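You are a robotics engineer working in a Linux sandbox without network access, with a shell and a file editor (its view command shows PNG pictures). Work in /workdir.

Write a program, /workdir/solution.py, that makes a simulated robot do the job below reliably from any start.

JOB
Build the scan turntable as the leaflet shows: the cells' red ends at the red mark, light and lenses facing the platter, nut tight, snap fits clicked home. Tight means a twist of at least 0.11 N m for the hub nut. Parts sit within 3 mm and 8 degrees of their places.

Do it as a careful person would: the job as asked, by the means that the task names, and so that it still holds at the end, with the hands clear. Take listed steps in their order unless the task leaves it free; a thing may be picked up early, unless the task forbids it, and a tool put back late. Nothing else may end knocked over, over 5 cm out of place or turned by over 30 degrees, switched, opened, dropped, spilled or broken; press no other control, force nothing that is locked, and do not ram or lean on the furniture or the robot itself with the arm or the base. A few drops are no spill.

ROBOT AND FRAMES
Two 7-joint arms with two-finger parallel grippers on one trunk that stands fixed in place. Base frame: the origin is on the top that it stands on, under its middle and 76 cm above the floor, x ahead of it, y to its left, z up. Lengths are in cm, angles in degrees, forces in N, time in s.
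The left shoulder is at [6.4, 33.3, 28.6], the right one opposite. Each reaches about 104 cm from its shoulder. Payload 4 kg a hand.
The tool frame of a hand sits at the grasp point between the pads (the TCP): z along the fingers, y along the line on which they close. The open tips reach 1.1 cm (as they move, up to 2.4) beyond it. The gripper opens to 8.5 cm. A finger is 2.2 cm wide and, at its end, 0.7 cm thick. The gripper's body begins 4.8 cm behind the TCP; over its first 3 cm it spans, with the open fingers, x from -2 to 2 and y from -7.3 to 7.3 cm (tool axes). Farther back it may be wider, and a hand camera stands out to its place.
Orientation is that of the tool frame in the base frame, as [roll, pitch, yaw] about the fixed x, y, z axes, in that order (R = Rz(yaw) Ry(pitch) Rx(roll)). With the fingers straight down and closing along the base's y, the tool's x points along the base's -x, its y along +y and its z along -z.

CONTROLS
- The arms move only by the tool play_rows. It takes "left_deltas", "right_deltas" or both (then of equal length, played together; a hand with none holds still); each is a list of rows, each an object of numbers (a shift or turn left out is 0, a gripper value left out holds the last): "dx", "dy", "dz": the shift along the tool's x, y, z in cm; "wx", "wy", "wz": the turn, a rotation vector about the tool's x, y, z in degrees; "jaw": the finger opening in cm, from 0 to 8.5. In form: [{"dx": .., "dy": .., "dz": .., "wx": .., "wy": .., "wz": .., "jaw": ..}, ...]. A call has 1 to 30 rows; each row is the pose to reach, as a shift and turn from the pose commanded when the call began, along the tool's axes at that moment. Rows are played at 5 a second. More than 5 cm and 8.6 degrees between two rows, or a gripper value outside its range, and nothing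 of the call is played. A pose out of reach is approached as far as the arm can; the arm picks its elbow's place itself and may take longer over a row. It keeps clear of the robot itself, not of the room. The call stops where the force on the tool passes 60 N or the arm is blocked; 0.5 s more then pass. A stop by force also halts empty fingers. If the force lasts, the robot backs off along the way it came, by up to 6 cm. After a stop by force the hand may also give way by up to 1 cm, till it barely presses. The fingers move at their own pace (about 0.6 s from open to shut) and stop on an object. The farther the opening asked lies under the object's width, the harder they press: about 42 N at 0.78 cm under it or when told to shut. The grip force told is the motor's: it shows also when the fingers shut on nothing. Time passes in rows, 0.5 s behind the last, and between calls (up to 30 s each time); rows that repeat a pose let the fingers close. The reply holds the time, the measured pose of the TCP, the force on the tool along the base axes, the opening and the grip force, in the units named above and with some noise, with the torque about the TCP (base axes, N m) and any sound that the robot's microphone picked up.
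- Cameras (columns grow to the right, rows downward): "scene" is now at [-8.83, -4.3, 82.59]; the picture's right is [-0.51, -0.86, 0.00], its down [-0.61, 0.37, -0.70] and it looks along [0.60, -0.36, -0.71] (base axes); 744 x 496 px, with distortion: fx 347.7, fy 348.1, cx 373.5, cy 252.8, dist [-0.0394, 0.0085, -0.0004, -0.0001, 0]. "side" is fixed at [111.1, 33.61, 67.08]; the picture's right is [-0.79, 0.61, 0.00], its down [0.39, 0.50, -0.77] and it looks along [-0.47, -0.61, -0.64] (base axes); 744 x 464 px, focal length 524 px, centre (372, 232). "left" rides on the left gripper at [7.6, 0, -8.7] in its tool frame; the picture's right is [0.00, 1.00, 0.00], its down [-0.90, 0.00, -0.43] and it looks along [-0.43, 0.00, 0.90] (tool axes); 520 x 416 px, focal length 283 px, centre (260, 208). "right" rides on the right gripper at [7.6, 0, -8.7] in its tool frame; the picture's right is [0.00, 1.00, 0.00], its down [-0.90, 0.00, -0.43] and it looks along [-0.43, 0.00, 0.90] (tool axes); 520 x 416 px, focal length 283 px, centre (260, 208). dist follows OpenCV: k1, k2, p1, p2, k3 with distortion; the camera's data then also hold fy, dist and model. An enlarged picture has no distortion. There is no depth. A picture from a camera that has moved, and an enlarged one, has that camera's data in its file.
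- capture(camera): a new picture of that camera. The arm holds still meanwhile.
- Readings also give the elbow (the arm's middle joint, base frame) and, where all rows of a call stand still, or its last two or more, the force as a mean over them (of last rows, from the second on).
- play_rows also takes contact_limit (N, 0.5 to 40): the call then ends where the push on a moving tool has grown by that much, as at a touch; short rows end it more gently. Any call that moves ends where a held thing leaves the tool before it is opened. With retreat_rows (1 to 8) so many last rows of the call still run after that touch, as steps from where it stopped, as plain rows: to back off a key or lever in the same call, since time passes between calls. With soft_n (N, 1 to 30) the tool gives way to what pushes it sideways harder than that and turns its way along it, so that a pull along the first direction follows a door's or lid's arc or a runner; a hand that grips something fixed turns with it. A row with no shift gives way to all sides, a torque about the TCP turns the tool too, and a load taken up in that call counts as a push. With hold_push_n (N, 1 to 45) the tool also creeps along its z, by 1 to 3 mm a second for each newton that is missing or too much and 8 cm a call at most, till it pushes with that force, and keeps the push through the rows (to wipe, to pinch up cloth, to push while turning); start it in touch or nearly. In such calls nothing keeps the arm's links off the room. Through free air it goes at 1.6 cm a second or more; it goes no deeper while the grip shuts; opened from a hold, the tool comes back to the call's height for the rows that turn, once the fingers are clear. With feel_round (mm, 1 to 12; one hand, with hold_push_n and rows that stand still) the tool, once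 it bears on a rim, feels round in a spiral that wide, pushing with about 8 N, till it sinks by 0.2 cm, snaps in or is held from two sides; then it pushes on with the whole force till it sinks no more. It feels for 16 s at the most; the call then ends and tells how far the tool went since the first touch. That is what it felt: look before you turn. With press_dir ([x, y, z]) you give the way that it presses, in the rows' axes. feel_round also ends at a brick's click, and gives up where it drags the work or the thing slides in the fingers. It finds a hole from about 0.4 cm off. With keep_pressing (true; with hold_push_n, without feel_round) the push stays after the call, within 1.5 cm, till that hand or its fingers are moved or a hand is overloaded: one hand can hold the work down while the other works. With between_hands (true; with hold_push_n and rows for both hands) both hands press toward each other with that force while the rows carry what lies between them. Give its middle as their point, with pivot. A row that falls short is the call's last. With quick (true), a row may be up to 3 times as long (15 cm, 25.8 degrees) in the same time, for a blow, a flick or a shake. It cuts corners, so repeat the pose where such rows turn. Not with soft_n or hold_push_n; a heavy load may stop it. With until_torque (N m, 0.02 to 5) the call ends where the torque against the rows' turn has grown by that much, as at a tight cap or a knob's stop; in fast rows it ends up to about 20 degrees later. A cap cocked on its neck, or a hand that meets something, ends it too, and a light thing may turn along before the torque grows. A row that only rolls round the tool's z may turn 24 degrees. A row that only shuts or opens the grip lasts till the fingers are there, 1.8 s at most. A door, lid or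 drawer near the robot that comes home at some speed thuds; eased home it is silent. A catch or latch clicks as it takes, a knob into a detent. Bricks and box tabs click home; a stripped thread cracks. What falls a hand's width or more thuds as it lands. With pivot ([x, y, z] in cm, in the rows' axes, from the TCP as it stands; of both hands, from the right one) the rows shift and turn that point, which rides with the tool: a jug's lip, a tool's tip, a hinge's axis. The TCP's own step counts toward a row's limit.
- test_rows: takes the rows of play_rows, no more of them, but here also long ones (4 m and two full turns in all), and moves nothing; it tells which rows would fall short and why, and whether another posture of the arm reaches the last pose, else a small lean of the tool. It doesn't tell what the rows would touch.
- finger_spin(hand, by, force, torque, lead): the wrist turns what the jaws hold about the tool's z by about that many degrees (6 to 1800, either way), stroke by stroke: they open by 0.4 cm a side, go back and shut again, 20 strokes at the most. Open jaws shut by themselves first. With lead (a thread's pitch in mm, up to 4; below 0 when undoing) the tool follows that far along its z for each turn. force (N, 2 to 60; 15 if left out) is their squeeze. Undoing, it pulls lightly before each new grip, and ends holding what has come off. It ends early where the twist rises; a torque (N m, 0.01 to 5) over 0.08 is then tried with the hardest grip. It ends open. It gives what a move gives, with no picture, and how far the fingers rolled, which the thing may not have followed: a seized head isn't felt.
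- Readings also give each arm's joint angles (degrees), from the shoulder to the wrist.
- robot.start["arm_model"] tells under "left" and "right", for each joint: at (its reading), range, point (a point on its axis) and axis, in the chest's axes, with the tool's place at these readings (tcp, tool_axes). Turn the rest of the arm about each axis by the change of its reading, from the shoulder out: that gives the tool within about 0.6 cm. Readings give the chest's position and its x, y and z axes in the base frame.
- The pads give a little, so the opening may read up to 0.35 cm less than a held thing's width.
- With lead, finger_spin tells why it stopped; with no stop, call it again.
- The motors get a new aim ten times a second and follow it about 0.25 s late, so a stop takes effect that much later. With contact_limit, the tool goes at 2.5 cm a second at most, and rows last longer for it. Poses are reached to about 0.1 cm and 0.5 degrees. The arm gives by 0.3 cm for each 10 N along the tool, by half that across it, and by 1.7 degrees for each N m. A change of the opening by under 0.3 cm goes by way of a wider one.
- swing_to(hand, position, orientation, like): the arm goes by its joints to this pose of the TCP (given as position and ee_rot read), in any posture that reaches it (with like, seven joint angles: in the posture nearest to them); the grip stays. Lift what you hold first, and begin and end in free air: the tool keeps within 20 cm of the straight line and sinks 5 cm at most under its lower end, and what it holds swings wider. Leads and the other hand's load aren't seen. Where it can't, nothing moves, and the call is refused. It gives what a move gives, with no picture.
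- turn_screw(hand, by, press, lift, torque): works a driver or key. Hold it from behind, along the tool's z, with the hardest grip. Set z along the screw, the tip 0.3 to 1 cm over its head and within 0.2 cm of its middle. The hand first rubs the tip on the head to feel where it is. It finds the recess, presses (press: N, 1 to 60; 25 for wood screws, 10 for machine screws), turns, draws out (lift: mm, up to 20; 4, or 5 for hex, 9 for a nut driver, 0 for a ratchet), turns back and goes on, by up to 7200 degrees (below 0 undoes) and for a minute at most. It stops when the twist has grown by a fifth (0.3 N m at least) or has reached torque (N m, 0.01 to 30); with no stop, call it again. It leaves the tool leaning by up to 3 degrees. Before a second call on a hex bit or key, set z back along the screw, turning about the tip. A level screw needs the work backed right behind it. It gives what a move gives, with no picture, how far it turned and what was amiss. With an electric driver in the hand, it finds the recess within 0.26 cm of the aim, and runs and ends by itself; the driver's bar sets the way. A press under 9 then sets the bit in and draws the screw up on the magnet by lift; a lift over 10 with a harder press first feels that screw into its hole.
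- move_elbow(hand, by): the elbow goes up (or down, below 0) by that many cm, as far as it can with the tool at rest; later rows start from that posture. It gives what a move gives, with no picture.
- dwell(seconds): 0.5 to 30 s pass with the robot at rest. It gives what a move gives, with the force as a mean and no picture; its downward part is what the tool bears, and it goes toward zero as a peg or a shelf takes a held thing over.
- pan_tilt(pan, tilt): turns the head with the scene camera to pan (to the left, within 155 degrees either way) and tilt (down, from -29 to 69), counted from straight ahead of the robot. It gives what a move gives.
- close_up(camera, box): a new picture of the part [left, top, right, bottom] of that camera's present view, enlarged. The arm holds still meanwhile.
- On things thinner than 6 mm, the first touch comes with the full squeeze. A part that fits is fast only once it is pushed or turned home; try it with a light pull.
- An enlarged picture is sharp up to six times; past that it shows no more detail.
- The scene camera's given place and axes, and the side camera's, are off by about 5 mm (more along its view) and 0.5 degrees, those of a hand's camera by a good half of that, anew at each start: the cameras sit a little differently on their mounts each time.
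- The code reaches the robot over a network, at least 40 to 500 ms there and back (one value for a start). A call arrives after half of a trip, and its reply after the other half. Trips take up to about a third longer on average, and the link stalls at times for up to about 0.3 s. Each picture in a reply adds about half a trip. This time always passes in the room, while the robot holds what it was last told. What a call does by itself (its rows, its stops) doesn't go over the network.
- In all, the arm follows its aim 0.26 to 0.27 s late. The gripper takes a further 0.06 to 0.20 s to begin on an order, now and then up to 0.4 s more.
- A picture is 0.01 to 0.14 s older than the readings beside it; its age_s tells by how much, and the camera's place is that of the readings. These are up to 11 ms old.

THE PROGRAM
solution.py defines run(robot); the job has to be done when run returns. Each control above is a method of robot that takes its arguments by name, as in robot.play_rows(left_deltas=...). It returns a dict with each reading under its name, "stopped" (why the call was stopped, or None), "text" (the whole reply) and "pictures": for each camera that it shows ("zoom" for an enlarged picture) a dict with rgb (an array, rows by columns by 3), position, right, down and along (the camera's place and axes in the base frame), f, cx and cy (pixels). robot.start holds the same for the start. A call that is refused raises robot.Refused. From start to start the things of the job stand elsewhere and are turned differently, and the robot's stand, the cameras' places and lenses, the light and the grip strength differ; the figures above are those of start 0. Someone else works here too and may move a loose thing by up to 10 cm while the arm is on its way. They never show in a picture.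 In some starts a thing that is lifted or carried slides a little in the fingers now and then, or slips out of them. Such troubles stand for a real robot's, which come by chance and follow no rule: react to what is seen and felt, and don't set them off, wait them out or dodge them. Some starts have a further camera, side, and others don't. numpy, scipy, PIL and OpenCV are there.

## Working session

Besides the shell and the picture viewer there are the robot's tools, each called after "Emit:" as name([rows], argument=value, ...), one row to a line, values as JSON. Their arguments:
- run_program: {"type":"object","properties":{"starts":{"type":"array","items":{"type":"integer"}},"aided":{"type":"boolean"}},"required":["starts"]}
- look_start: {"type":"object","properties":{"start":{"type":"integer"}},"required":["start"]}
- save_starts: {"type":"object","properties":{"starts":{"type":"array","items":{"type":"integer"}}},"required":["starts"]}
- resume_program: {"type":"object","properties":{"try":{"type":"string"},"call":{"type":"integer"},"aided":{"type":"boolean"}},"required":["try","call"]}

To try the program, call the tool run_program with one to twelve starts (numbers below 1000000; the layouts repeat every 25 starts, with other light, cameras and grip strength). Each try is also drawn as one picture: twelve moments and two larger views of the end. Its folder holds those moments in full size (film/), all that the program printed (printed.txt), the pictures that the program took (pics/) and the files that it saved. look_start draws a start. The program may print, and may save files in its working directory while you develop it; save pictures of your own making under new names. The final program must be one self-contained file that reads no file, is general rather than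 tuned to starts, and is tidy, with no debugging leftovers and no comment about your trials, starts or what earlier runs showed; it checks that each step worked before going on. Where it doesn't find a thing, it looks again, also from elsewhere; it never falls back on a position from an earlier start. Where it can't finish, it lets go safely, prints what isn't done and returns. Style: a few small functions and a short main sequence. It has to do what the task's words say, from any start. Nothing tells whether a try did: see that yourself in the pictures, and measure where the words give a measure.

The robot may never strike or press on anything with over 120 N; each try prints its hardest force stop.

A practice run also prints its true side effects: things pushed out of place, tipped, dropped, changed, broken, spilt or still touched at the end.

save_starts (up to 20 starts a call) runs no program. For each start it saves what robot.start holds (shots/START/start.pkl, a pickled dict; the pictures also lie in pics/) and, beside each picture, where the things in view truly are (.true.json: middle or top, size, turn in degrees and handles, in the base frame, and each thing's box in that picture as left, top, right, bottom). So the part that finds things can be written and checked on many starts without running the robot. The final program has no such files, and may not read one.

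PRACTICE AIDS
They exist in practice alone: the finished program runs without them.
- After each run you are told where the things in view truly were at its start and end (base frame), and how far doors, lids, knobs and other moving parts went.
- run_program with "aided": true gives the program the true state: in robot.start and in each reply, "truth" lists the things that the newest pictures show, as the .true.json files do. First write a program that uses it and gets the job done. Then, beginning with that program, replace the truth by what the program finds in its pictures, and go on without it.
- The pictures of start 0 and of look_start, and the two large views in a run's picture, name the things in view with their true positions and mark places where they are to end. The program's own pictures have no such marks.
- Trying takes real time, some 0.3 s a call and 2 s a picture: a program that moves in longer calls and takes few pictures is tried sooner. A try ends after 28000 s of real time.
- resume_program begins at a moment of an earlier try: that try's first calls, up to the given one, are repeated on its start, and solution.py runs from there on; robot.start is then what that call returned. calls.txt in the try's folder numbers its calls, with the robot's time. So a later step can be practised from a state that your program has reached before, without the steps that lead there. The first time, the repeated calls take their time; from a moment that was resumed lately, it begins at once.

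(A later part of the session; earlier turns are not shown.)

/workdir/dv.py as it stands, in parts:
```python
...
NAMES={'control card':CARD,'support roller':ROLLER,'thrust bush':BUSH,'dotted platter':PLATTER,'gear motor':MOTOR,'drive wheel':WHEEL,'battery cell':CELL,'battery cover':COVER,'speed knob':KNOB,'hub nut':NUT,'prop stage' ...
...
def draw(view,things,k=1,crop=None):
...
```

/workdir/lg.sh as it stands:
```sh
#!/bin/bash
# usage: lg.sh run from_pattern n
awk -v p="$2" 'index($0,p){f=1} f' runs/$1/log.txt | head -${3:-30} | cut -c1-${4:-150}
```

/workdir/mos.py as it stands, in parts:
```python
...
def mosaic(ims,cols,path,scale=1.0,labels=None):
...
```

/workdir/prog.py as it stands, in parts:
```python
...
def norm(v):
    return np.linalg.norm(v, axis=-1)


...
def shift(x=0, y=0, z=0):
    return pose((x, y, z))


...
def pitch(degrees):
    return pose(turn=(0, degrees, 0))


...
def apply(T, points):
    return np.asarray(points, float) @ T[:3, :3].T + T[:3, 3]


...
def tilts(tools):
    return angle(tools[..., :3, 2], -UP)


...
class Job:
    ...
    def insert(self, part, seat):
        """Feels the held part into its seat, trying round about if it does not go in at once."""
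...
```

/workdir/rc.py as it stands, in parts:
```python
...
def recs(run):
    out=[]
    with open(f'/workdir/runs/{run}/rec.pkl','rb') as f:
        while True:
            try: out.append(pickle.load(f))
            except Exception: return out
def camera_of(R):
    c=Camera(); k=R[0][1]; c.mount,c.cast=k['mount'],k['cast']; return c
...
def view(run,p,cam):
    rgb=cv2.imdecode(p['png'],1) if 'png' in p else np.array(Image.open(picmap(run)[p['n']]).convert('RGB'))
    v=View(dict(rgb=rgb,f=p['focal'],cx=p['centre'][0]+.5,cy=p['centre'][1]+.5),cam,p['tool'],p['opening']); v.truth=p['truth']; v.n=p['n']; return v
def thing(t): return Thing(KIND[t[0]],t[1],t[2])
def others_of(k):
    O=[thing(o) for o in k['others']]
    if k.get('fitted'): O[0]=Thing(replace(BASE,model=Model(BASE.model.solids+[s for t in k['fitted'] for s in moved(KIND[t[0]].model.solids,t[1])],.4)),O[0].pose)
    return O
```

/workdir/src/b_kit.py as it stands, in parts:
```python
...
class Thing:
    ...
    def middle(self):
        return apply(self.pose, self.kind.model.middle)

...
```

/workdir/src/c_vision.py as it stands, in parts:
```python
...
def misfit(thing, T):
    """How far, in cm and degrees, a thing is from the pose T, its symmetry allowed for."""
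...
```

```bash
cd /workdir && ./lg.sh 025_start10 "[630 952s]" 45 120; echo ....; ./lg.sh 025_start10 "[938 1318s]" 22 120; echo ...; ./lg.sh 025_start10 "[984 1387s]" 40 120
```

```text
[630 952s]   in hand: seen-held [-0.09 -0.01  0.13] [-0.14  0.91  0.03] score 0.64  [0.09 0.03 0.27]
[635 964s]   sink over 0.28 aside [-0.02 -0.09] F [0.62 3.31 3.09]
[641 970s]   sink over 0.28 aside [-0.03 -0.09] F [0.58 3.51 3.18]
[644 974s]   sink over 0.28 aside [-0.02 -0.1 ] F [-0.74  4.2   3.25]
[650 980s]   sink over 0.27 aside [ 0.06 -0.13] F [ 0.11 -0.9   3.1 ]
[656 986s]   sink over 0.26 aside [-0.02 -0.06] F [0.18 1.67 3.36]
[659 990s]   sink over 0.27 aside [ 0.07 -0.16] F [-2.84  0.77  3.53]
[665 996s]   sink over 0.29 aside [ 0.09 -0.01] F [-0.14 -2.79  3.17]
[671 1002s]   sink over 0.26 aside [-0.01 -0.08] F [1.61 2.78 3.43]
[675 1007s]   sink over 0.27 aside [ 0.11 -0.15] F [-5.55 -0.92  3.78]
[681 1013s]   sink over 0.27 aside [-0.    0.02] F [ 2.25 -1.93  3.26]
[684 1017s]   sink over 0.27 aside [ 0.01 -0.14] F [-2.6   1.9   3.68]
[690 1023s]   sink over 0.29 aside [ 0.11 -0.08] F [-2.64 -2.48  3.72]
[696 1029s]   sink over 0.28 aside [-0.03 -0.09] F [1.44 2.99 3.  ]
[702 1035s]   sink over 0.28 aside [-0.01 -0.12] F [-0.61  3.84  3.27]
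[708 1041s]   sink over 0.27 aside [-0.06 -0.02] F [4.01 0.91 3.11]
[714 1047s]   sink over 0.26 aside [-0.04 -0.07] F [-0.61  0.2   3.26]
[720 1053s]   sink over 0.26 aside [ 0.1  -0.03] F [-1.27 -0.44  3.48]
[726 1059s]   sink over 0.27 aside [-0.03 -0.05] F [-0.89 -0.37  3.52]
[732 1066s]   sink over 0.24 aside [ 0.01 -0.14] F [-3.2   2.02  3.53]
[738 1072s]   sink over 0.27 aside [ 0.1  -0.02] F [-1.96 -4.12  3.61]
[744 1078s]   sink over 0.28 aside [-0.02 -0.01] F [ 3.72 -2.16  3.16]
[750 1084s]   sink over 0.28 aside [0.07 0.01] F [ 0.96 -3.37  3.26]
[756 1090s]   sink over 0.28 aside [0.06 0.03] F [-0.58 -1.33  2.92]
[762 1096s]   sink over 0.25 aside [-0.02 -0.1 ] F [-1.04  0.19  3.57]
[762 1096s]   SETBACK in insert it does not go into its seat
[768 1109s]   recovered bush at [ 7.83 16.67 -1.57] upset 0.4 score 0.56 err [-6.   17.45 -8.49]
[774 1119s]   inspect bush at [ 7.81 16.69 -1.35] upset 0.0 score 0.59 err [ 0.06 -0.05  0.23] moved 0.22
[774 1119s]   grip w 2.6 open 3.9 cost 12 tilt 10->10 goal [0.   0.   1.33] tool [0.15 0.   2.65]
[781 1130s]   in hand: seen-held [-0.11 -0.01  0.11] [-0.15  0.62  0.04] score 0.48  [0.06 0.04 0.23]
[781 1130s]   picked opening 2.51 q [ 32.  49.   2.  87. -10.  52. -33.]
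[783 1135s]   in hand: seen-held [-0.11 -0.01  0.12] [-0.16  1.13  0.04] score 0.66  [0.03 0.01 0.19]
[790 1150s]   sink over 0.27 aside [0.02 0.  ] F [ 1.18 -1.31  3.12]
[793 1153s]   sink over 0.27 aside [0.01 0.  ] F [ 1.52 -1.45  3.13]
[796 1157s]   sink over 0.25 aside [-0.02 -0.01] F [0.12 1.5  3.37]
[799 1160s]   sink over 0.26 aside [0.08 0.02] F [-0.58 -0.91  3.58]
[805 1167s]   sink over 0.28 aside [-0.02 -0.01] F [ 3.22 -0.32  3.64]
[809 1170s]   sink over 0.26 aside [-0.01 -0.12] F [-0.5  2.9  2.2]
[815 1176s]   sink over 0.27 aside [0.03 0.02] F [ 1.02 -2.56  3.38]
[821 1182s]   sink over 0.28 aside [-0.05 -0.03] F [2.68 2.29 3.54]
[827 1188s]   sink over 0.27 aside [ 0.09 -0.08] F [-2.78  0.01  3.76]
[833 1195s]   sink over 0.26 aside [0.   0.02] F [ 2.44 -2.19  3.31]
[839 1201s]   sink over 0.26 aside [-0.04 -0.09] F [-1.    2.34  3.8 ]
[845 1207s]   sink over 0.26 aside [ 0.09 -0.01] F [-1.26 -4.15  3.39]
[851 1213s]   sink over 0.26 aside [-0.03 -0.  ] F [1.98 0.74 3.26]
....
[938 1318s]   in hand: seen-held [-0.06 -0.01  0.1 ] [-0.09  0.74  0.03] score 0.67  [ 0.05 -0.03  0.11]
[941 1324s]   sink over 3.47 aside [0.02 0.21] F [-0.95  0.17  3.58]
[949 1337s]   sink over 0.24 aside [0.04 0.07] F [-1.87 -3.93  3.25]
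[955 1343s]   sink over 0.23 aside [0.02 0.02] F [-1.47 -0.88  3.83]
[958 1347s]   sink over 0.23 aside [0.03 0.05] F [-2.63 -3.34  3.02]
[961 1351s]   sink over 0.21 aside [-0.05  0.1 ] F [-0.72 -0.73  3.58]
[961 1351s]   inserted [-0.05  0.1   0.21] fast False F [-0.72 -0.73  3.58]
[969 1362s]   base moved [-0.03  0.09] [0.09] 0.67
[969 1362s]   inspect bush at [-0.05  0.05  1.98] upset 0.0 score 0.71 err [-0.1   0.    0.16] moved 0.08
[969 1362s] DONE bush [-0.05  0.05  0.15] 0.0deg cpu 118 real 2243
[969 1362s] == roller
[975 1373s]   inspect roller at [  3.35 -15.53   0.18] upset 0.0 score 0.73 err [-0.05  0.08  0.16] moved 0.21
[975 1373s]   grip w 2.17 open 3.5 cost 0 tilt 0->0 goal [ 4.81 -0.    1.2 ] tool [1.91 0.   0.  ]
[982 1384s]   in hand: seen-held [ 0.07 -0.01 -0.01] [-0.03  7.85 -0.1 ] score 0.57  [0.01 0.02 0.16]
[982 1384s]   picked opening 2.14 q [-3. 56. -9. 69.  9. 56. 38.]
[984 1387s]   in hand: seen-held [-0.01 -0.   -0.09] [-0.01  3.87 -0.05] score 0.52  [0.02 0.   0.11]
[987 1391s]   sink over 1.71 aside [ 0.03 -0.09] F [-1.63 -0.68  3.19]
[990 1395s]   sink over 1.67 aside [-0.02 -0.03] F [-1.9  -2.08  3.66]
[993 1399s]   sink over 1.67 aside [-0.04 -0.11] F [-1.56 -0.46  3.04]
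[996 1402s]   sink over 1.78 aside [ 0.18 -0.08] F [-1.36 -0.24  3.6 ]
[999 1408s]   sink over 0.36 aside [-0.13 -0.03] F [ 2.18 -1.96  3.12]
[1005 1414s]   sink over 0.35 aside [-0.08 -0.05] F [-2.62 -2.06  3.98]
...
[984 1387s]   in hand: seen-held [-0.01 -0.   -0.09] [-0.01  3.87 -0.05] score 0.52  [0.02 0.   0.11]
[987 1391s]   sink over 1.71 aside [ 0.03 -0.09] F [-1.63 -0.68  3.19]
[990 1395s]   sink over 1.67 aside [-0.02 -0.03] F [-1.9  -2.08  3.66]
[993 1399s]   sink over 1.67 aside [-0.04 -0.11] F [-1.56 -0.46  3.04]
[996 1402s]   sink over 1.78 aside [ 0.18 -0.08] F [-1.36 -0.24  3.6 ]
[999 1408s]   sink over 0.36 aside [-0.13 -0.03] F [ 2.18 -1.96  3.12]
[1005 1414s]   sink over 0.35 aside [-0.08 -0.05] F [-2.62 -2.06  3.98]
[1011 1420s]   sink over 0.35 aside [-0.09 -0.02] F [ 0.39 -4.22  3.4 ]
[1014 1424s]   sink over 0.35 aside [-0.09 -0.02] F [-0.23 -2.8   3.37]
[1020 1430s]   sink over 0.34 aside [-0.08 -0.03] F [-1.21 -1.03  3.88]
[1026 1436s]   sink over 0.34 aside [-0.1  -0.01] F [ 1.9  -2.88  3.36]
[1029 1440s]   sink over 0.35 aside [-0.07 -0.11] F [-3.15  0.66  3.58]
[1035 1446s]   sink over 0.34 aside [-0.06 -0.09] F [-1.49 -0.63  3.86]
[1038 1449s]   sink over 0.32 aside [-0.13  0.01] F [ 1.43 -1.64  3.58]
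[1044 1455s]   sink over 0.33 aside [-0.01 -0.06] F [-5.31 -1.58  4.02]
[1050 1461s]   sink over 0.29 aside [-0.03  0.03] F [-0.89 -4.99  3.51]
[1056 1467s]   sink over 0.32 aside [-0.09 -0.03] F [-0.61 -0.15  3.71]
[1062 1473s]   sink over 0.29 aside [-0.01 -0.01] F [-1.4  -0.29  3.83]
[1068 1479s]   sink over 0.32 aside [-0.13  0.02] F [ 2.32 -1.66  3.43]
[1074 1485s]   sink over 0.32 aside [-0.1 -0.1] F [-4.1   2.23  3.46]
[1080 1491s]   sink over 0.32 aside [-0.01  0.03] F [-2.44 -4.4   3.95]
[1086 1497s]   sink over 0.30 aside [-0.06  0.05] F [ 1.51 -2.52  2.97]
[1092 1503s]   sink over 0.28 aside [ 0.   -0.04] F [-4.3  -3.81  3.68]
[1098 1509s]   sink over 0.28 aside [-0.01  0.03] F [-1.09 -0.97  3.48]
[1104 1515s]   sink over 0.31 aside [-0.12 -0.07] F [-2.04  2.24  3.37]
[1104 1515s]   SETBACK in insert it does not go into its seat
[1110 1525s]   recovered roller at [  4.48 -13.83  -0.11] upset 0.1 score 0.73 err [ 3.77  6.28 -0.14]
[1116 1535s]   base moved [ 0.05 -0.02] [0.04] 0.62
[1116 1535s]   inspect roller at [  4.14 -13.55   0.05] upset 37.1 score 0.72 err [-0.12 -0.02  0.13] moved 0.42
[1116 1535s]   grip w 2.17 open 2.9 cost 56 tilt 40->0 goal [-29.63 -12.37  -0.12] tool [2.16 0.   0.5 ]
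[1124 1555s]   in hand: seen-held [-0.05 -0.02  0.02] [ 0.03  1.07 -0.19] score 0.46  [-0.05 -0.01 -0.01]
[1124 1555s]   picked opening 2.26 q [  29.   51.   10.  100.   70.   30. -110.]
[1129 1566s]   in hand: seen-held [-0.1  -0.03  0.04] [ 0.08  1.56 -0.03] score 0.36  [ 0.02 -0.03  0.07]
[1138 1579s]   inspect roller at [-29.61 -12.31  -0.14] upset 0.0 score 0.58 err [-0.05  0.08 -0.06] moved 0.16
[1138 1579s]   grip w 2.17 open 3.5 cost 0 tilt 0->0 goal [ 4.81 -0.    1.2 ] tool [1.91 0.   0.  ]
[1146 1591s]   in hand: seen-held [-0.16 -0.01  0.08] [ 0.02 -2.54 -0.04] score 0.57  [-0.03 -0.   -0.05]
[1146 1591s]   picked opening 2.16 q [-40.  38. -16. 116.  20.  29.  -5.]
[1151 1601s]   in hand: seen-held [-0.15 -0.01 -0.07] [-0.03  2.29 -0.06] score 0.57  [-0.01 -0.01  0.  ]
[1161 1614s]   sink over 0.29 aside [-0.01 -0.05] F [-5.13 -3.88  3.84]
[1164 1618s]   sink over 0.29 aside [-0.01 -0.02] F [-3.82 -3.93  3.76]
```

```bash
cd /workdir && grep -v "sink over\|play_rows" runs/025_start10/log.txt | cut -c1-150 | tail -n +151 | head -70; for s in 17 5 6 3; do echo "--- $s"; grep "SETBACK\|DONE\|END" runs/025_start$s/log.txt | cut -c1-130 | uniq -c -f2; done
```

```text
[1311 1783s]   in hand: seen-held [-0.14 -0.01  0.01] [ 0.04 -3.07 -0.18] score 0.61  [0.01 0.04 0.03]
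[1313 1787s]   inserted [ 0.06 -0.07  0.14] fast False F [-0.3 -0.5 -1. ]
[1321 1798s]   base moved [0.   0.03] [-0.06] 0.68
[1321 1798s]   inspect roller at [ 4.8  -0.03  1.25] upset 0.0 score 0.64 err [-0.05 -0.01  0.03] moved 0.13
[1321 1798s] DONE roller [-0.01 -0.03  0.05] 1.0deg cpu 130 real 3086
[1321 1798s] == roller
[1327 1810s]   base moved [0.04 0.04] [0.13] 0.67
[1327 1810s]   inspect roller at [ -2.71 -15.65   0.14] upset 0.0 score 0.66 err [-0.04  0.07  0.12] moved 0.23
[1327 1810s]   grip w 2.17 open 3.5 cost 0 tilt 0->0 goal [-2.4   4.17  1.2 ] tool [-1.91  0.    0.  ]
[1336 1825s]   in hand: seen-held [-0.02  0.    0.03] [0.01 1.22 0.04] score 0.50  [0.02 0.   0.02]
[1336 1825s]   picked opening 2.14 q [   8.   51.   18.   80.  -18.   52. -119.]
[1338 1830s]   in hand: seen-held [-0.13 -0.    0.07] [-0.   -2.4   0.06] score 0.60  [-0.05 -0.03  0.09]
[1341 1836s]   inserted [-0.08 -0.04  0.15] fast False F [-2.88  0.47  3.18]
[1349 1848s]   base moved [ 0.02 -0.03] [-0.03] 0.65
[1349 1848s]   inspect roller at [-2.42  4.09  1.3 ] upset 0.0 score 0.65 err [-0.05  0.02  0.08] moved 0.12
[1349 1848s] DONE roller [-0.01 -0.08  0.1 ] 1.9deg cpu 132 real 3149
[1349 1848s] == roller
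[1356 1862s]   base moved [0.01 0.06] [0.] 0.70
[1356 1862s]   inspect roller at [ -8.7  -15.7    0.16] upset 0.0 score 0.72 err [-0.07  0.06  0.14] moved 0.19
[1356 1862s]   grip w 2.17 open 3.5 cost 0 tilt 0->0 goal [-2.41 -4.17  1.2 ] tool [1.91 0.   0.  ]
[1365 1875s]   in hand: seen-held [ 0.02 -0.01 -0.03] [-0.01  7.48 -0.01] score 0.56  [0.07 0.02 0.15]
[1365 1875s]   picked opening 2.15 q [-14.  47. -11.  89.  11.  45.  45.]
[1367 1880s]   in hand: seen-held [-0.08 -0.01  0.11] [ 0.05 -2.71 -0.1 ] score 0.58  [-0.   -0.04  0.26]
[1499 2018s]   SETBACK in insert it does not go into its seat
[1505 2031s]   recovered roller at [-27.8  -12.37  -0.12] upset 0.0 score 0.72 err [-12.3  -23.88  -3.64]
[1511 2040s]   inspect roller at [-27.7  -12.56  -0.02] upset 0.0 score 0.72 err [0.   0.06 0.06] moved 0.24
[1511 2040s]   grip w 2.17 open 3.5 cost 0 tilt 0->0 goal [-2.41 -4.17  1.2 ] tool [1.91 0.   0.  ]
[1518 2050s]   in hand: seen-held [-0.11 -0.01  0.04] [ 0.02 -2.36 -0.18] score 0.51  [0.01 0.02 0.06]
[1518 2050s]   picked opening 2.15 q [-20.  37.   8. 115. -10.  30.   6.]
[1520 2055s]   in hand: seen-held [-0.11 -0.01  0.08] [ 0.06 -2.44 -0.24] score 0.62  [0.04 0.02 0.03]
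[1527 2066s]   inserted [-0.04  0.01  0.12] fast False F [-0.2 -1.5  0.1]
[1535 2078s]   base moved [-0.02 -0.06] [-0.17] 0.67
[1535 2078s]   inspect roller at [-2.43 -4.08  1.27] upset 0.0 score 0.62 err [-0.04  0.08  0.04] moved 0.06
[1535 2078s] DONE roller [-0.03  0.09  0.07] 1.9deg cpu 135 real 3553
[1535 2078s] == platter
[1541 2090s]   inspect platter at [24.55  0.86 -1.66] upset 180.0 score 0.87 err [-0.02 -0.01 -1.59] moved 0.68
[1541 2090s]   SETBACK in move there is no way to take hold of it
[1547 2114s]   inspect platter at [24.52  0.85 -1.67] upset 180.0 score 0.83 err [-0.04 -0.04 -1.59] moved 0.03
[1547 2114s]   SETBACK in move there is no way to take hold of it
[1553 2135s]   inspect platter at [24.51  0.84 -1.67] upset 180.0 score 0.81 err [-0.03 -0.05 -1.59] moved 0.02
[1553 2135s]   SETBACK in move there is no way to take hold of it
[1559 2154s]   inspect platter at [24.53  0.85 -1.67] upset 180.0 score 0.84 err [-0.03 -0.03 -1.59] moved 0.02
[1559 2154s]   SETBACK in move there is no way to take hold of it
[1565 2175s]   inspect platter at [24.54  0.85 -1.65] upset 180.0 score 0.89 err [-0.03 -0.03 -1.57] moved 0.03
[1565 2175s]   SETBACK in move there is no way to take hold of it
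[1571 2194s]   inspect platter at [24.52  0.85 -1.64] upset 180.0 score 0.87 err [-0.04 -0.04 -1.56] moved 0.02
[1571 2194s]   SETBACK in move there is no way to take hold of it
[1577 2216s]   inspect platter at [24.52  0.84 -1.66] upset 180.0 score 0.88 err [-0.03 -0.05 -1.58] moved 0.02
[1577 2216s]   SETBACK in move there is no way to take hold of it
[1583 2233s]   inspect platter at [24.54  0.87 -1.66] upset 180.0 score 0.87 err [-0.03 -0.02 -1.59] moved 0.03
[1583 2233s]   SETBACK in move there is no way to take hold of it
[1589 2250s]   inspect platter at [24.51  0.88 -1.64] upset 180.0 score 0.90 err [-0.06 -0.03 -1.56] moved 0.04
[1589 2250s]   SETBACK in move there is no way to take hold of it
[1595 2266s]   inspect platter at [24.52  0.88 -1.65] upset 180.0 score 0.86 err [-0.06 -0.02 -1.57] moved 0.02
[1595 2266s]   SETBACK in move there is no way to take hold of it
[1601 2283s]   inspect platter at [24.55  0.86 -1.64] upset 180.0 score 0.89 err [-0.02 -0.02 -1.57] moved 0.04
[1601 2283s]   SETBACK in move there is no way to take hold of it
[1607 2303s]   inspect platter at [24.53  0.86 -1.69] upset 180.0 score 0.83 err [-0.04 -0.02 -1.61] moved 0.05
[1607 2303s]   SETBACK in move there is no way to take hold of it
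[1607 2303s]   SETBACK in build the platter could not be fitted
[1608 2318s] END 11
--- 17
      1 [201 363s]   SETBACK in insert it does not go into its seat
      1 [233 421s] DONE control card [-0.01  0.03  0.13] 0.3deg cpu 75 real 590
      1 [259 469s] DONE cell [-0.06 -0.04  0.1 ] 0.1deg cpu 77 real 635
      1 [285 517s] DONE cell [-0.04  0.01  0.07] 0.5deg cpu 79 real 682
      1 [313 574s] DONE cover [0.   0.01 0.08] 0.2deg cpu 81 real 729
      1 [348 645s] DONE knob [ 0.09 -0.05 -0.  ] 0.0deg cpu 83 real 786
      1 [458 806s] DONE motor [-0.04  0.01  0.07] 4.1deg cpu 86 real 1199
      1 [493 873s] DONE drive wheel [ 0.05 -0.05  0.  ] 3.8deg cpu 89 real 1274
      1 [521 923s] DONE bush [ 0.03 -0.04  0.18] 0.0deg cpu 92 real 1343
      1 [655 1103s] DONE roller [-0.07 -0.02  0.11] 0.4deg cpu 95 real 1710
      1 [681 1154s] DONE roller [-0.03 -0.06  0.15] 0.5deg cpu 98 real 1774
      1 [709 1206s] DONE roller [0.04 0.11 0.12] 1.4deg cpu 101 real 1838
     12 [716 1223s]   SETBACK in move there is no way to take hold of it
      1 [791 1533s]   SETBACK in build the platter could not be fitted
      1 [792 1548s] END 11
--- 5
      1 [86 241s] DONE control card [-0.07  0.07  0.05] 0.2deg cpu 77 real 332
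      1 [112 292s] DONE cell [-0.08  0.   -0.03] 0.0deg cpu 80 real 380
      1 [138 345s] DONE cell [-0.07  0.   -0.03] 0.1deg cpu 83 real 430
      1 [190 446s] DONE cover [0.02 0.01 0.05] 0.1deg cpu 86 real 513
      1 [225 520s] DONE knob [ 0.02 -0.02  0.  ] 0.0deg cpu 88 real 572
      1 [258 582s] DONE motor [-0.03  0.01 -0.04] 0.4deg cpu 90 real 624
      1 [297 658s] DONE drive wheel [ 0.02 -0.    0.11] 0.0deg cpu 93 real 683
      1 [322 711s] DONE bush [0.04 0.05 0.07] 0.0deg cpu 94 real 726
      1 [350 768s] DONE roller [ 0.06  0.05 -0.04] 0.7deg cpu 97 real 779
      1 [382 831s] DONE roller [ 0.01 -0.   -0.04] 0.9deg cpu 99 real 859
      1 [411 890s] DONE roller [-0.02 -0.01 -0.03] 0.7deg cpu 102 real 941
     12 [419 910s]   SETBACK in move there is no way to take hold of it
      1 [485 1224s]   SETBACK in build the platter could not be fitted
      1 [486 1242s] END 11
--- 6
      1 [77 231s] DONE control card [-0.06 -0.02  0.03] 0.2deg cpu 76 real 320
      1 [87 259s]   SETBACK in pick it is no longer where it was
      1 [113 312s] DONE cell [-0.05 -0.05  0.03] 0.4deg cpu 82 real 389
      1 [139 374s] DONE cell [-0.03  0.02 -0.02] 0.6deg cpu 85 real 444
      1 [165 433s] DONE cover [ 0.   -0.    0.08] 0.1deg cpu 86 real 489
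      1 [199 507s] DONE knob [ 0.06 -0.02  0.06] 0.0deg cpu 89 real 543
      1 [225 568s] DONE motor [-0.04  0.06 -0.07] 0.6deg cpu 91 real 590
      1 [260 646s] DONE drive wheel [ 0.02 -0.05  0.08] 0.0deg cpu 94 real 648
      1 [287 706s] DONE bush [-0.03 -0.03  0.04] 0.0deg cpu 95 real 693
      1 [312 762s] DONE roller [ 0.06 -0.03 -0.04] 2.9deg cpu 98 real 736
      1 [340 824s] DONE roller [ 0.09 -0.06  0.06] 0.6deg cpu 100 real 787
      1 [385 909s] DONE roller [0.01 0.01 0.01] 1.4deg cpu 102 real 940
     12 [392 928s]   SETBACK in move there is no way to take hold of it
      1 [463 1234s]   SETBACK in build the platter could not be fitted
      1 [464 1251s] END 11
--- 3
      1 [92 212s]   SETBACK in move there is no way to take hold of it
      1 [98 237s] DONE control card [-0.1  -0.04  0.  ] 0.3deg cpu 73 real 305
      1 [128 290s] DONE cell [-0.07 -0.03 -0.02] 0.0deg cpu 76 real 354
     12 [147 340s]   SETBACK in move there is no way to take hold of it
      1 [350 806s]   SETBACK in build the cell could not be fitted
      1 [351 809s] END 2
```

```bash
cd /workdir && cat > h1.py <<'E'
from rc import *
import glob,sys
def truth_of(kind,tr,near):
    c=[x for x in tr if NAMES.get(x['name']) is kind]
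    return min(c,key=lambda x:norm(near-x['centre']),default=None)
if __name__=='__main__':
  for run in sorted(glob.glob('runs/02[35]_*')):
    run=run[5:]; R=recs(run); prev=None
    for tag,k in R:
        if tag=='plan': prev=None
        if tag!='hand': continue
        p=k['views'][0]; t=thing(k['part']); x=truth_of(t.kind,p['truth'],t.middle)
        if x is None: continue
        c=apply(inv(p['tool']),x['centre'])
        if prev is not None:
            d=c-prev[0]
            if norm(d)>0.13: print(run,p['n'],t.kind.name,'slide tool',d,'world',p['tool'][:3,:3]@d,'tilt',round(tilts(p['tool'])),round(tilts(prev[1])))
        prev=(c,p['tool'])
E
python h1.py; python - <<'E'
import sys; sys.path.insert(0,'/workdir')
from h1 import *
import collections
D=collections.defaultdict(list)
for run in sorted(glob.glob('runs/025_*')):
    run=run[5:]; R=recs(run)
    for tag,k in R:
        if tag=='inspect' and k['ok']:
            t=thing(k['part']); x=truth_of(t.kind,k['views'][1]['truth'],t.middle)
            if x is not None and norm(t.middle-x['centre'])<0.6:
                D[t.kind.name,t.middle[2]>2.6 and norm(t.middle-R[0][1]['base'][:3,3])<16].append((run[9:],t.middle-x['centre']))
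for k,v in D.items():
    print(k,' '.join(f"{s}:{np.mean([e[2] for r,e in v if r==s]):.2f}" for s in sorted({r for r,e in v})),'xy rms',np.sqrt(np.mean([e[:2]**2 for r,e in v])).round(2))
E
```

```text
023_start10 550 cover slide tool [ 0.1  -0.07  0.34] world [-0.03 -0.06 -0.35] tilt 20 20
023_start10 1539 nut slide tool [-0.02 -0.05  0.14] world [-0.03  0.05 -0.15] tilt 0 10
025_start10 460 cover slide tool [ 0.09 -0.1   0.37] world [-0.04 -0.1  -0.38] tilt 20 20
025_start3 82 control card slide tool [0.06 0.12 0.  ] world [ 0.12 -0.04 -0.  ] tilt 0 0
025_start5 158 cover slide tool [0.08 0.06 0.15] world [-0.02 -0.05 -0.16] tilt 20 14
('control card', np.False_) 10:-0.02 17:-0.01 3:-0.12 5:-0.05 6:-0.00 xy rms 0.05
('control card', np.True_) 10:0.06 17:0.02 3:-0.01 5:-0.03 6:-0.01 xy rms 0.04
('cell', np.False_) 10:0.00 17:-0.03 3:0.03 5:-0.01 6:0.02 xy rms 0.07
('cell', np.True_) 10:0.11 17:0.08 3:0.08 5:0.01 6:0.07 xy rms 0.05
('cover', np.False_) 10:0.01 17:0.08 5:-0.05 6:0.06 xy rms 0.03
('cover', np.True_) 10:-0.03 17:-0.04 5:-0.04 6:0.02 xy rms 0.03
('knob', np.False_) 10:0.06 17:-0.02 3:0.03 5:0.03 6:-0.02 xy rms 0.06
('knob', np.True_) 10:0.14 17:0.08 5:0.07 6:0.08 xy rms 0.03
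('motor', np.False_) 10:0.07 17:0.01 5:0.01 6:0.00 xy rms 0.02
('motor', np.True_) 10:0.04 17:0.02 5:-0.06 6:-0.05 xy rms 0.04
('drive wheel', np.False_) 10:0.05 17:-0.03 5:-0.05 6:0.05 xy rms 0.05
('drive wheel', np.True_) 10:0.06 17:0.01 5:0.02 6:0.02 xy rms 0.04
('bush', np.False_) 10:0.20 17:0.03 5:0.05 6:0.04 xy rms 0.04
('bush', np.True_) 10:0.16 17:0.16 5:0.08 6:0.08 xy rms 0.04
('roller', np.False_) 10:0.08 17:0.02 3:0.03 5:0.05 6:0.02 xy rms 0.07
('roller', np.True_) 10:0.05 17:0.07 5:-0.06 6:0.02 xy rms 0.05
```

```bash
cd /workdir && cat > h2.py <<'E'
from h1 import *
import itertools,time
LW=(0.06,0.03,0.06,1.5,2,1)
def slid_fit(view,kind,held,slides,pivots):
    tool=view.tool; out=[]
    for s,p in itertools.product(slides,pivots):
        T=shift(z=-s)@tool@shift(z=2)@pitch(p)@shift(z=-2)@held
        f=fit([view],Thing(kind,T),CLOSE_FIT[3:],leeway=LW,axes=tool)
        out.append((f.score-0.08*s-0.005*abs(p),s,p,f))
    return max(out,key=lambda o:o[0])
for run in sorted(glob.glob('runs/025_*')):
    run=run[5:]; R=recs(run); cam=camera_of(R); prev=None
    for tag,k in R:
        if tag=='plan': prev=None
        if tag!='hand': continue
        v=view(run,k['views'][0],cam); t=thing(k['part']); x=truth_of(t.kind,v.truth,t.middle)
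        if x is None: continue
        c=apply(inv(v.tool),x['centre'])
        if prev is None:
            f=slid_fit(v,t.kind,k['held'],[0],[0])[3]
            prev=(c,inv(v.tool)@f.pose,f.score,k['held'])
        else:
            t0=time.time()
            q,s,p,f=slid_fit(v,t.kind,prev[1],(0,.15,.3,.45,.6,.8),(0,-4,4))
            A=Thing(t.kind,inv(v.tool)@f.pose); B=Thing(t.kind,prev[1]); d=A.middle-B.middle
            if norm(d)>.07 or norm(c-prev[0])>.13 or misfit(A,B.pose)[1]>1.5:
                print(run[9:],v.n,t.kind.name,f's {s} p {p} d',d,f'{misfit(A,B.pose)[1]:.1f} true',c-prev[0],f'score {prev[2]:.2f} {f.score:.2f} t {time.time()-t0:.1f}')
E
python h2.py
```

```text
10 460 cover s 0.15 p 4 d [ 0.12 -0.01  0.29] 3.2 true [ 0.09 -0.1   0.37] score 0.70 0.65 t 0.3
10 505 knob s 0 p 4 d [-0.07 -0.01  0.  ] 4.9 true [-0.01  0.03  0.03] score 0.49 0.58 t 0.3
10 630 bush s 0.15 p 0 d [-0.06 -0.    0.11] 0.2 true [-0.01  0.03  0.03] score 0.45 0.64 t 0.3
10 783 bush s 0.15 p 0 d [-0.06 -0.    0.11] 0.3 true [ 0.01 -0.06 -0.04] score 0.47 0.66 t 0.3
10 938 bush s 0.15 p 0 d [-0.06 -0.    0.1 ] 0.2 true [-0.09 -0.06 -0.07] score 0.47 0.67 t 0.3
10 984 roller s 0.15 p 0 d [-0.06 -0.    0.11] 1.0 true [-0.   -0.02 -0.05] score 0.56 0.63 t 0.3
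10 1151 roller s 0 p -4 d [-0.04 -0.   -0.02] 4.0 true [-0.02  0.02  0.05] score 0.56 0.64 t 0.3
10 1367 roller s 0.3 p 0 d [-0.06 -0.01  0.26] 1.0 true [0.02 0.03 0.11] score 0.56 0.59 t 0.3
10 1520 roller s 0.15 p 0 d [-0.06 -0.    0.11] 1.0 true [ 0.01  0.01 -0.03] score 0.52 0.62 t 0.3
17 535 roller s 0.15 p 0 d [-0.06 -0.01  0.11] 0.8 true [-0.01 -0.03 -0.  ] score 0.49 0.61 t 0.2
3 82 control card s 0 p 0 d [-0.02  0.01 -0.06] 0.4 true [0.06 0.12 0.  ] score 0.42 0.46 t 0.2
5 158 cover s 0.15 p 0 d [0.07 0.01 0.23] 1.3 true [0.08 0.06 0.15] score 0.58 0.51 t 0.2
5 205 knob s 0.15 p 0 d [-0.06  0.    0.1 ] 0.5 true [0.01 0.06 0.01] score 0.50 0.64 t 0.2
5 337 roller s 0 p -4 d [-0.04  0.   -0.02] 3.9 true [ 0.01  0.   -0.01] score 0.52 0.62 t 0.2
6 240 drive wheel s 0.15 p 0 d [-0.08  0.    0.1 ] 0.8 true [-0.02 -0.02 -0.02] score 0.75 0.69 t 0.2
```

```bash
cd /workdir && ./lg.sh 025_start3 "[128 290s] DONE" 16 170; python - <<'E'
from rc import *
run='025_start3'; R=recs(run); cam=camera_of(R)
I=[k for t,k in R if t=='inspect' and k['part'][0]=='cell']
k=I[-1]
O=others_of(k)
ims=[draw(view(run,p,cam),[thing(k['part'])]+O[1:]) for p in k['views']+k['wide']]
mosaic(ims,2,'/workdir/tmp.png',0.75)
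print([i.shape for i in ims])
E
```

```text
[128 290s] DONE cell [-0.07 -0.03 -0.02] 0.0deg cpu 76 real 354
[128 290s] == cell
[134 302s]   inspect cell at [-15.64 -13.87  -0.49] upset 0.0 score 0.61 err [-0.07 -0.07  0.06] moved 0.06
[140 326s]   inspect knob at [-22.45 -15.73  -0.31] upset 0.0 score 0.63 err [-0.07  0.    0.04] moved 0.17
[147 340s]   base moved [-0.01  0.04] [-0.06] 0.61
[147 340s]   inspect roller at [ -9.06 -15.51  -0.03] upset 0.0 score 0.58 err [-0.12  0.05  0.02] moved 0.08
[147 340s]   SETBACK in move there is no way to take hold of it
[153 351s]   inspect cell at [-15.64 -13.92  -0.53] upset 0.0 score 0.60 err [-0.1  -0.07  0.01] moved 0.05
[159 373s]   inspect knob at [-22.46 -15.82  -0.33] upset 0.0 score 0.76 err [-0.07 -0.05  0.02] moved 0.06
[165 383s]   base moved [-0.01 -0.01] [-0.04] 0.63
[165 383s]   inspect roller at [ -9.06 -15.55   0.06] upset 2.8 score 0.68 err [-0.11  0.02  0.1 ] moved 0.09
[165 383s]   SETBACK in move there is no way to take hold of it
[171 395s]   inspect cell at [-15.6  -13.92  -0.49] upset 0.0 score 0.60 err [-0.09 -0.06  0.05] moved 0.05
[177 413s]   inspect knob at [-22.42 -15.81  -0.3 ] upset 0.0 score 0.67 err [-0.08 -0.02  0.05] moved 0.04
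[183 425s]   base moved [-0.02  0.01] [0.] 0.62
[183 425s]   inspect roller at [ -9.07 -15.56   0.06] upset 3.6 score 0.68 err [-0.13 -0.01  0.1 ] moved 0.03
[(416, 520, 3), (416, 520, 3), (416, 520, 3), (416, 520, 3)]
```

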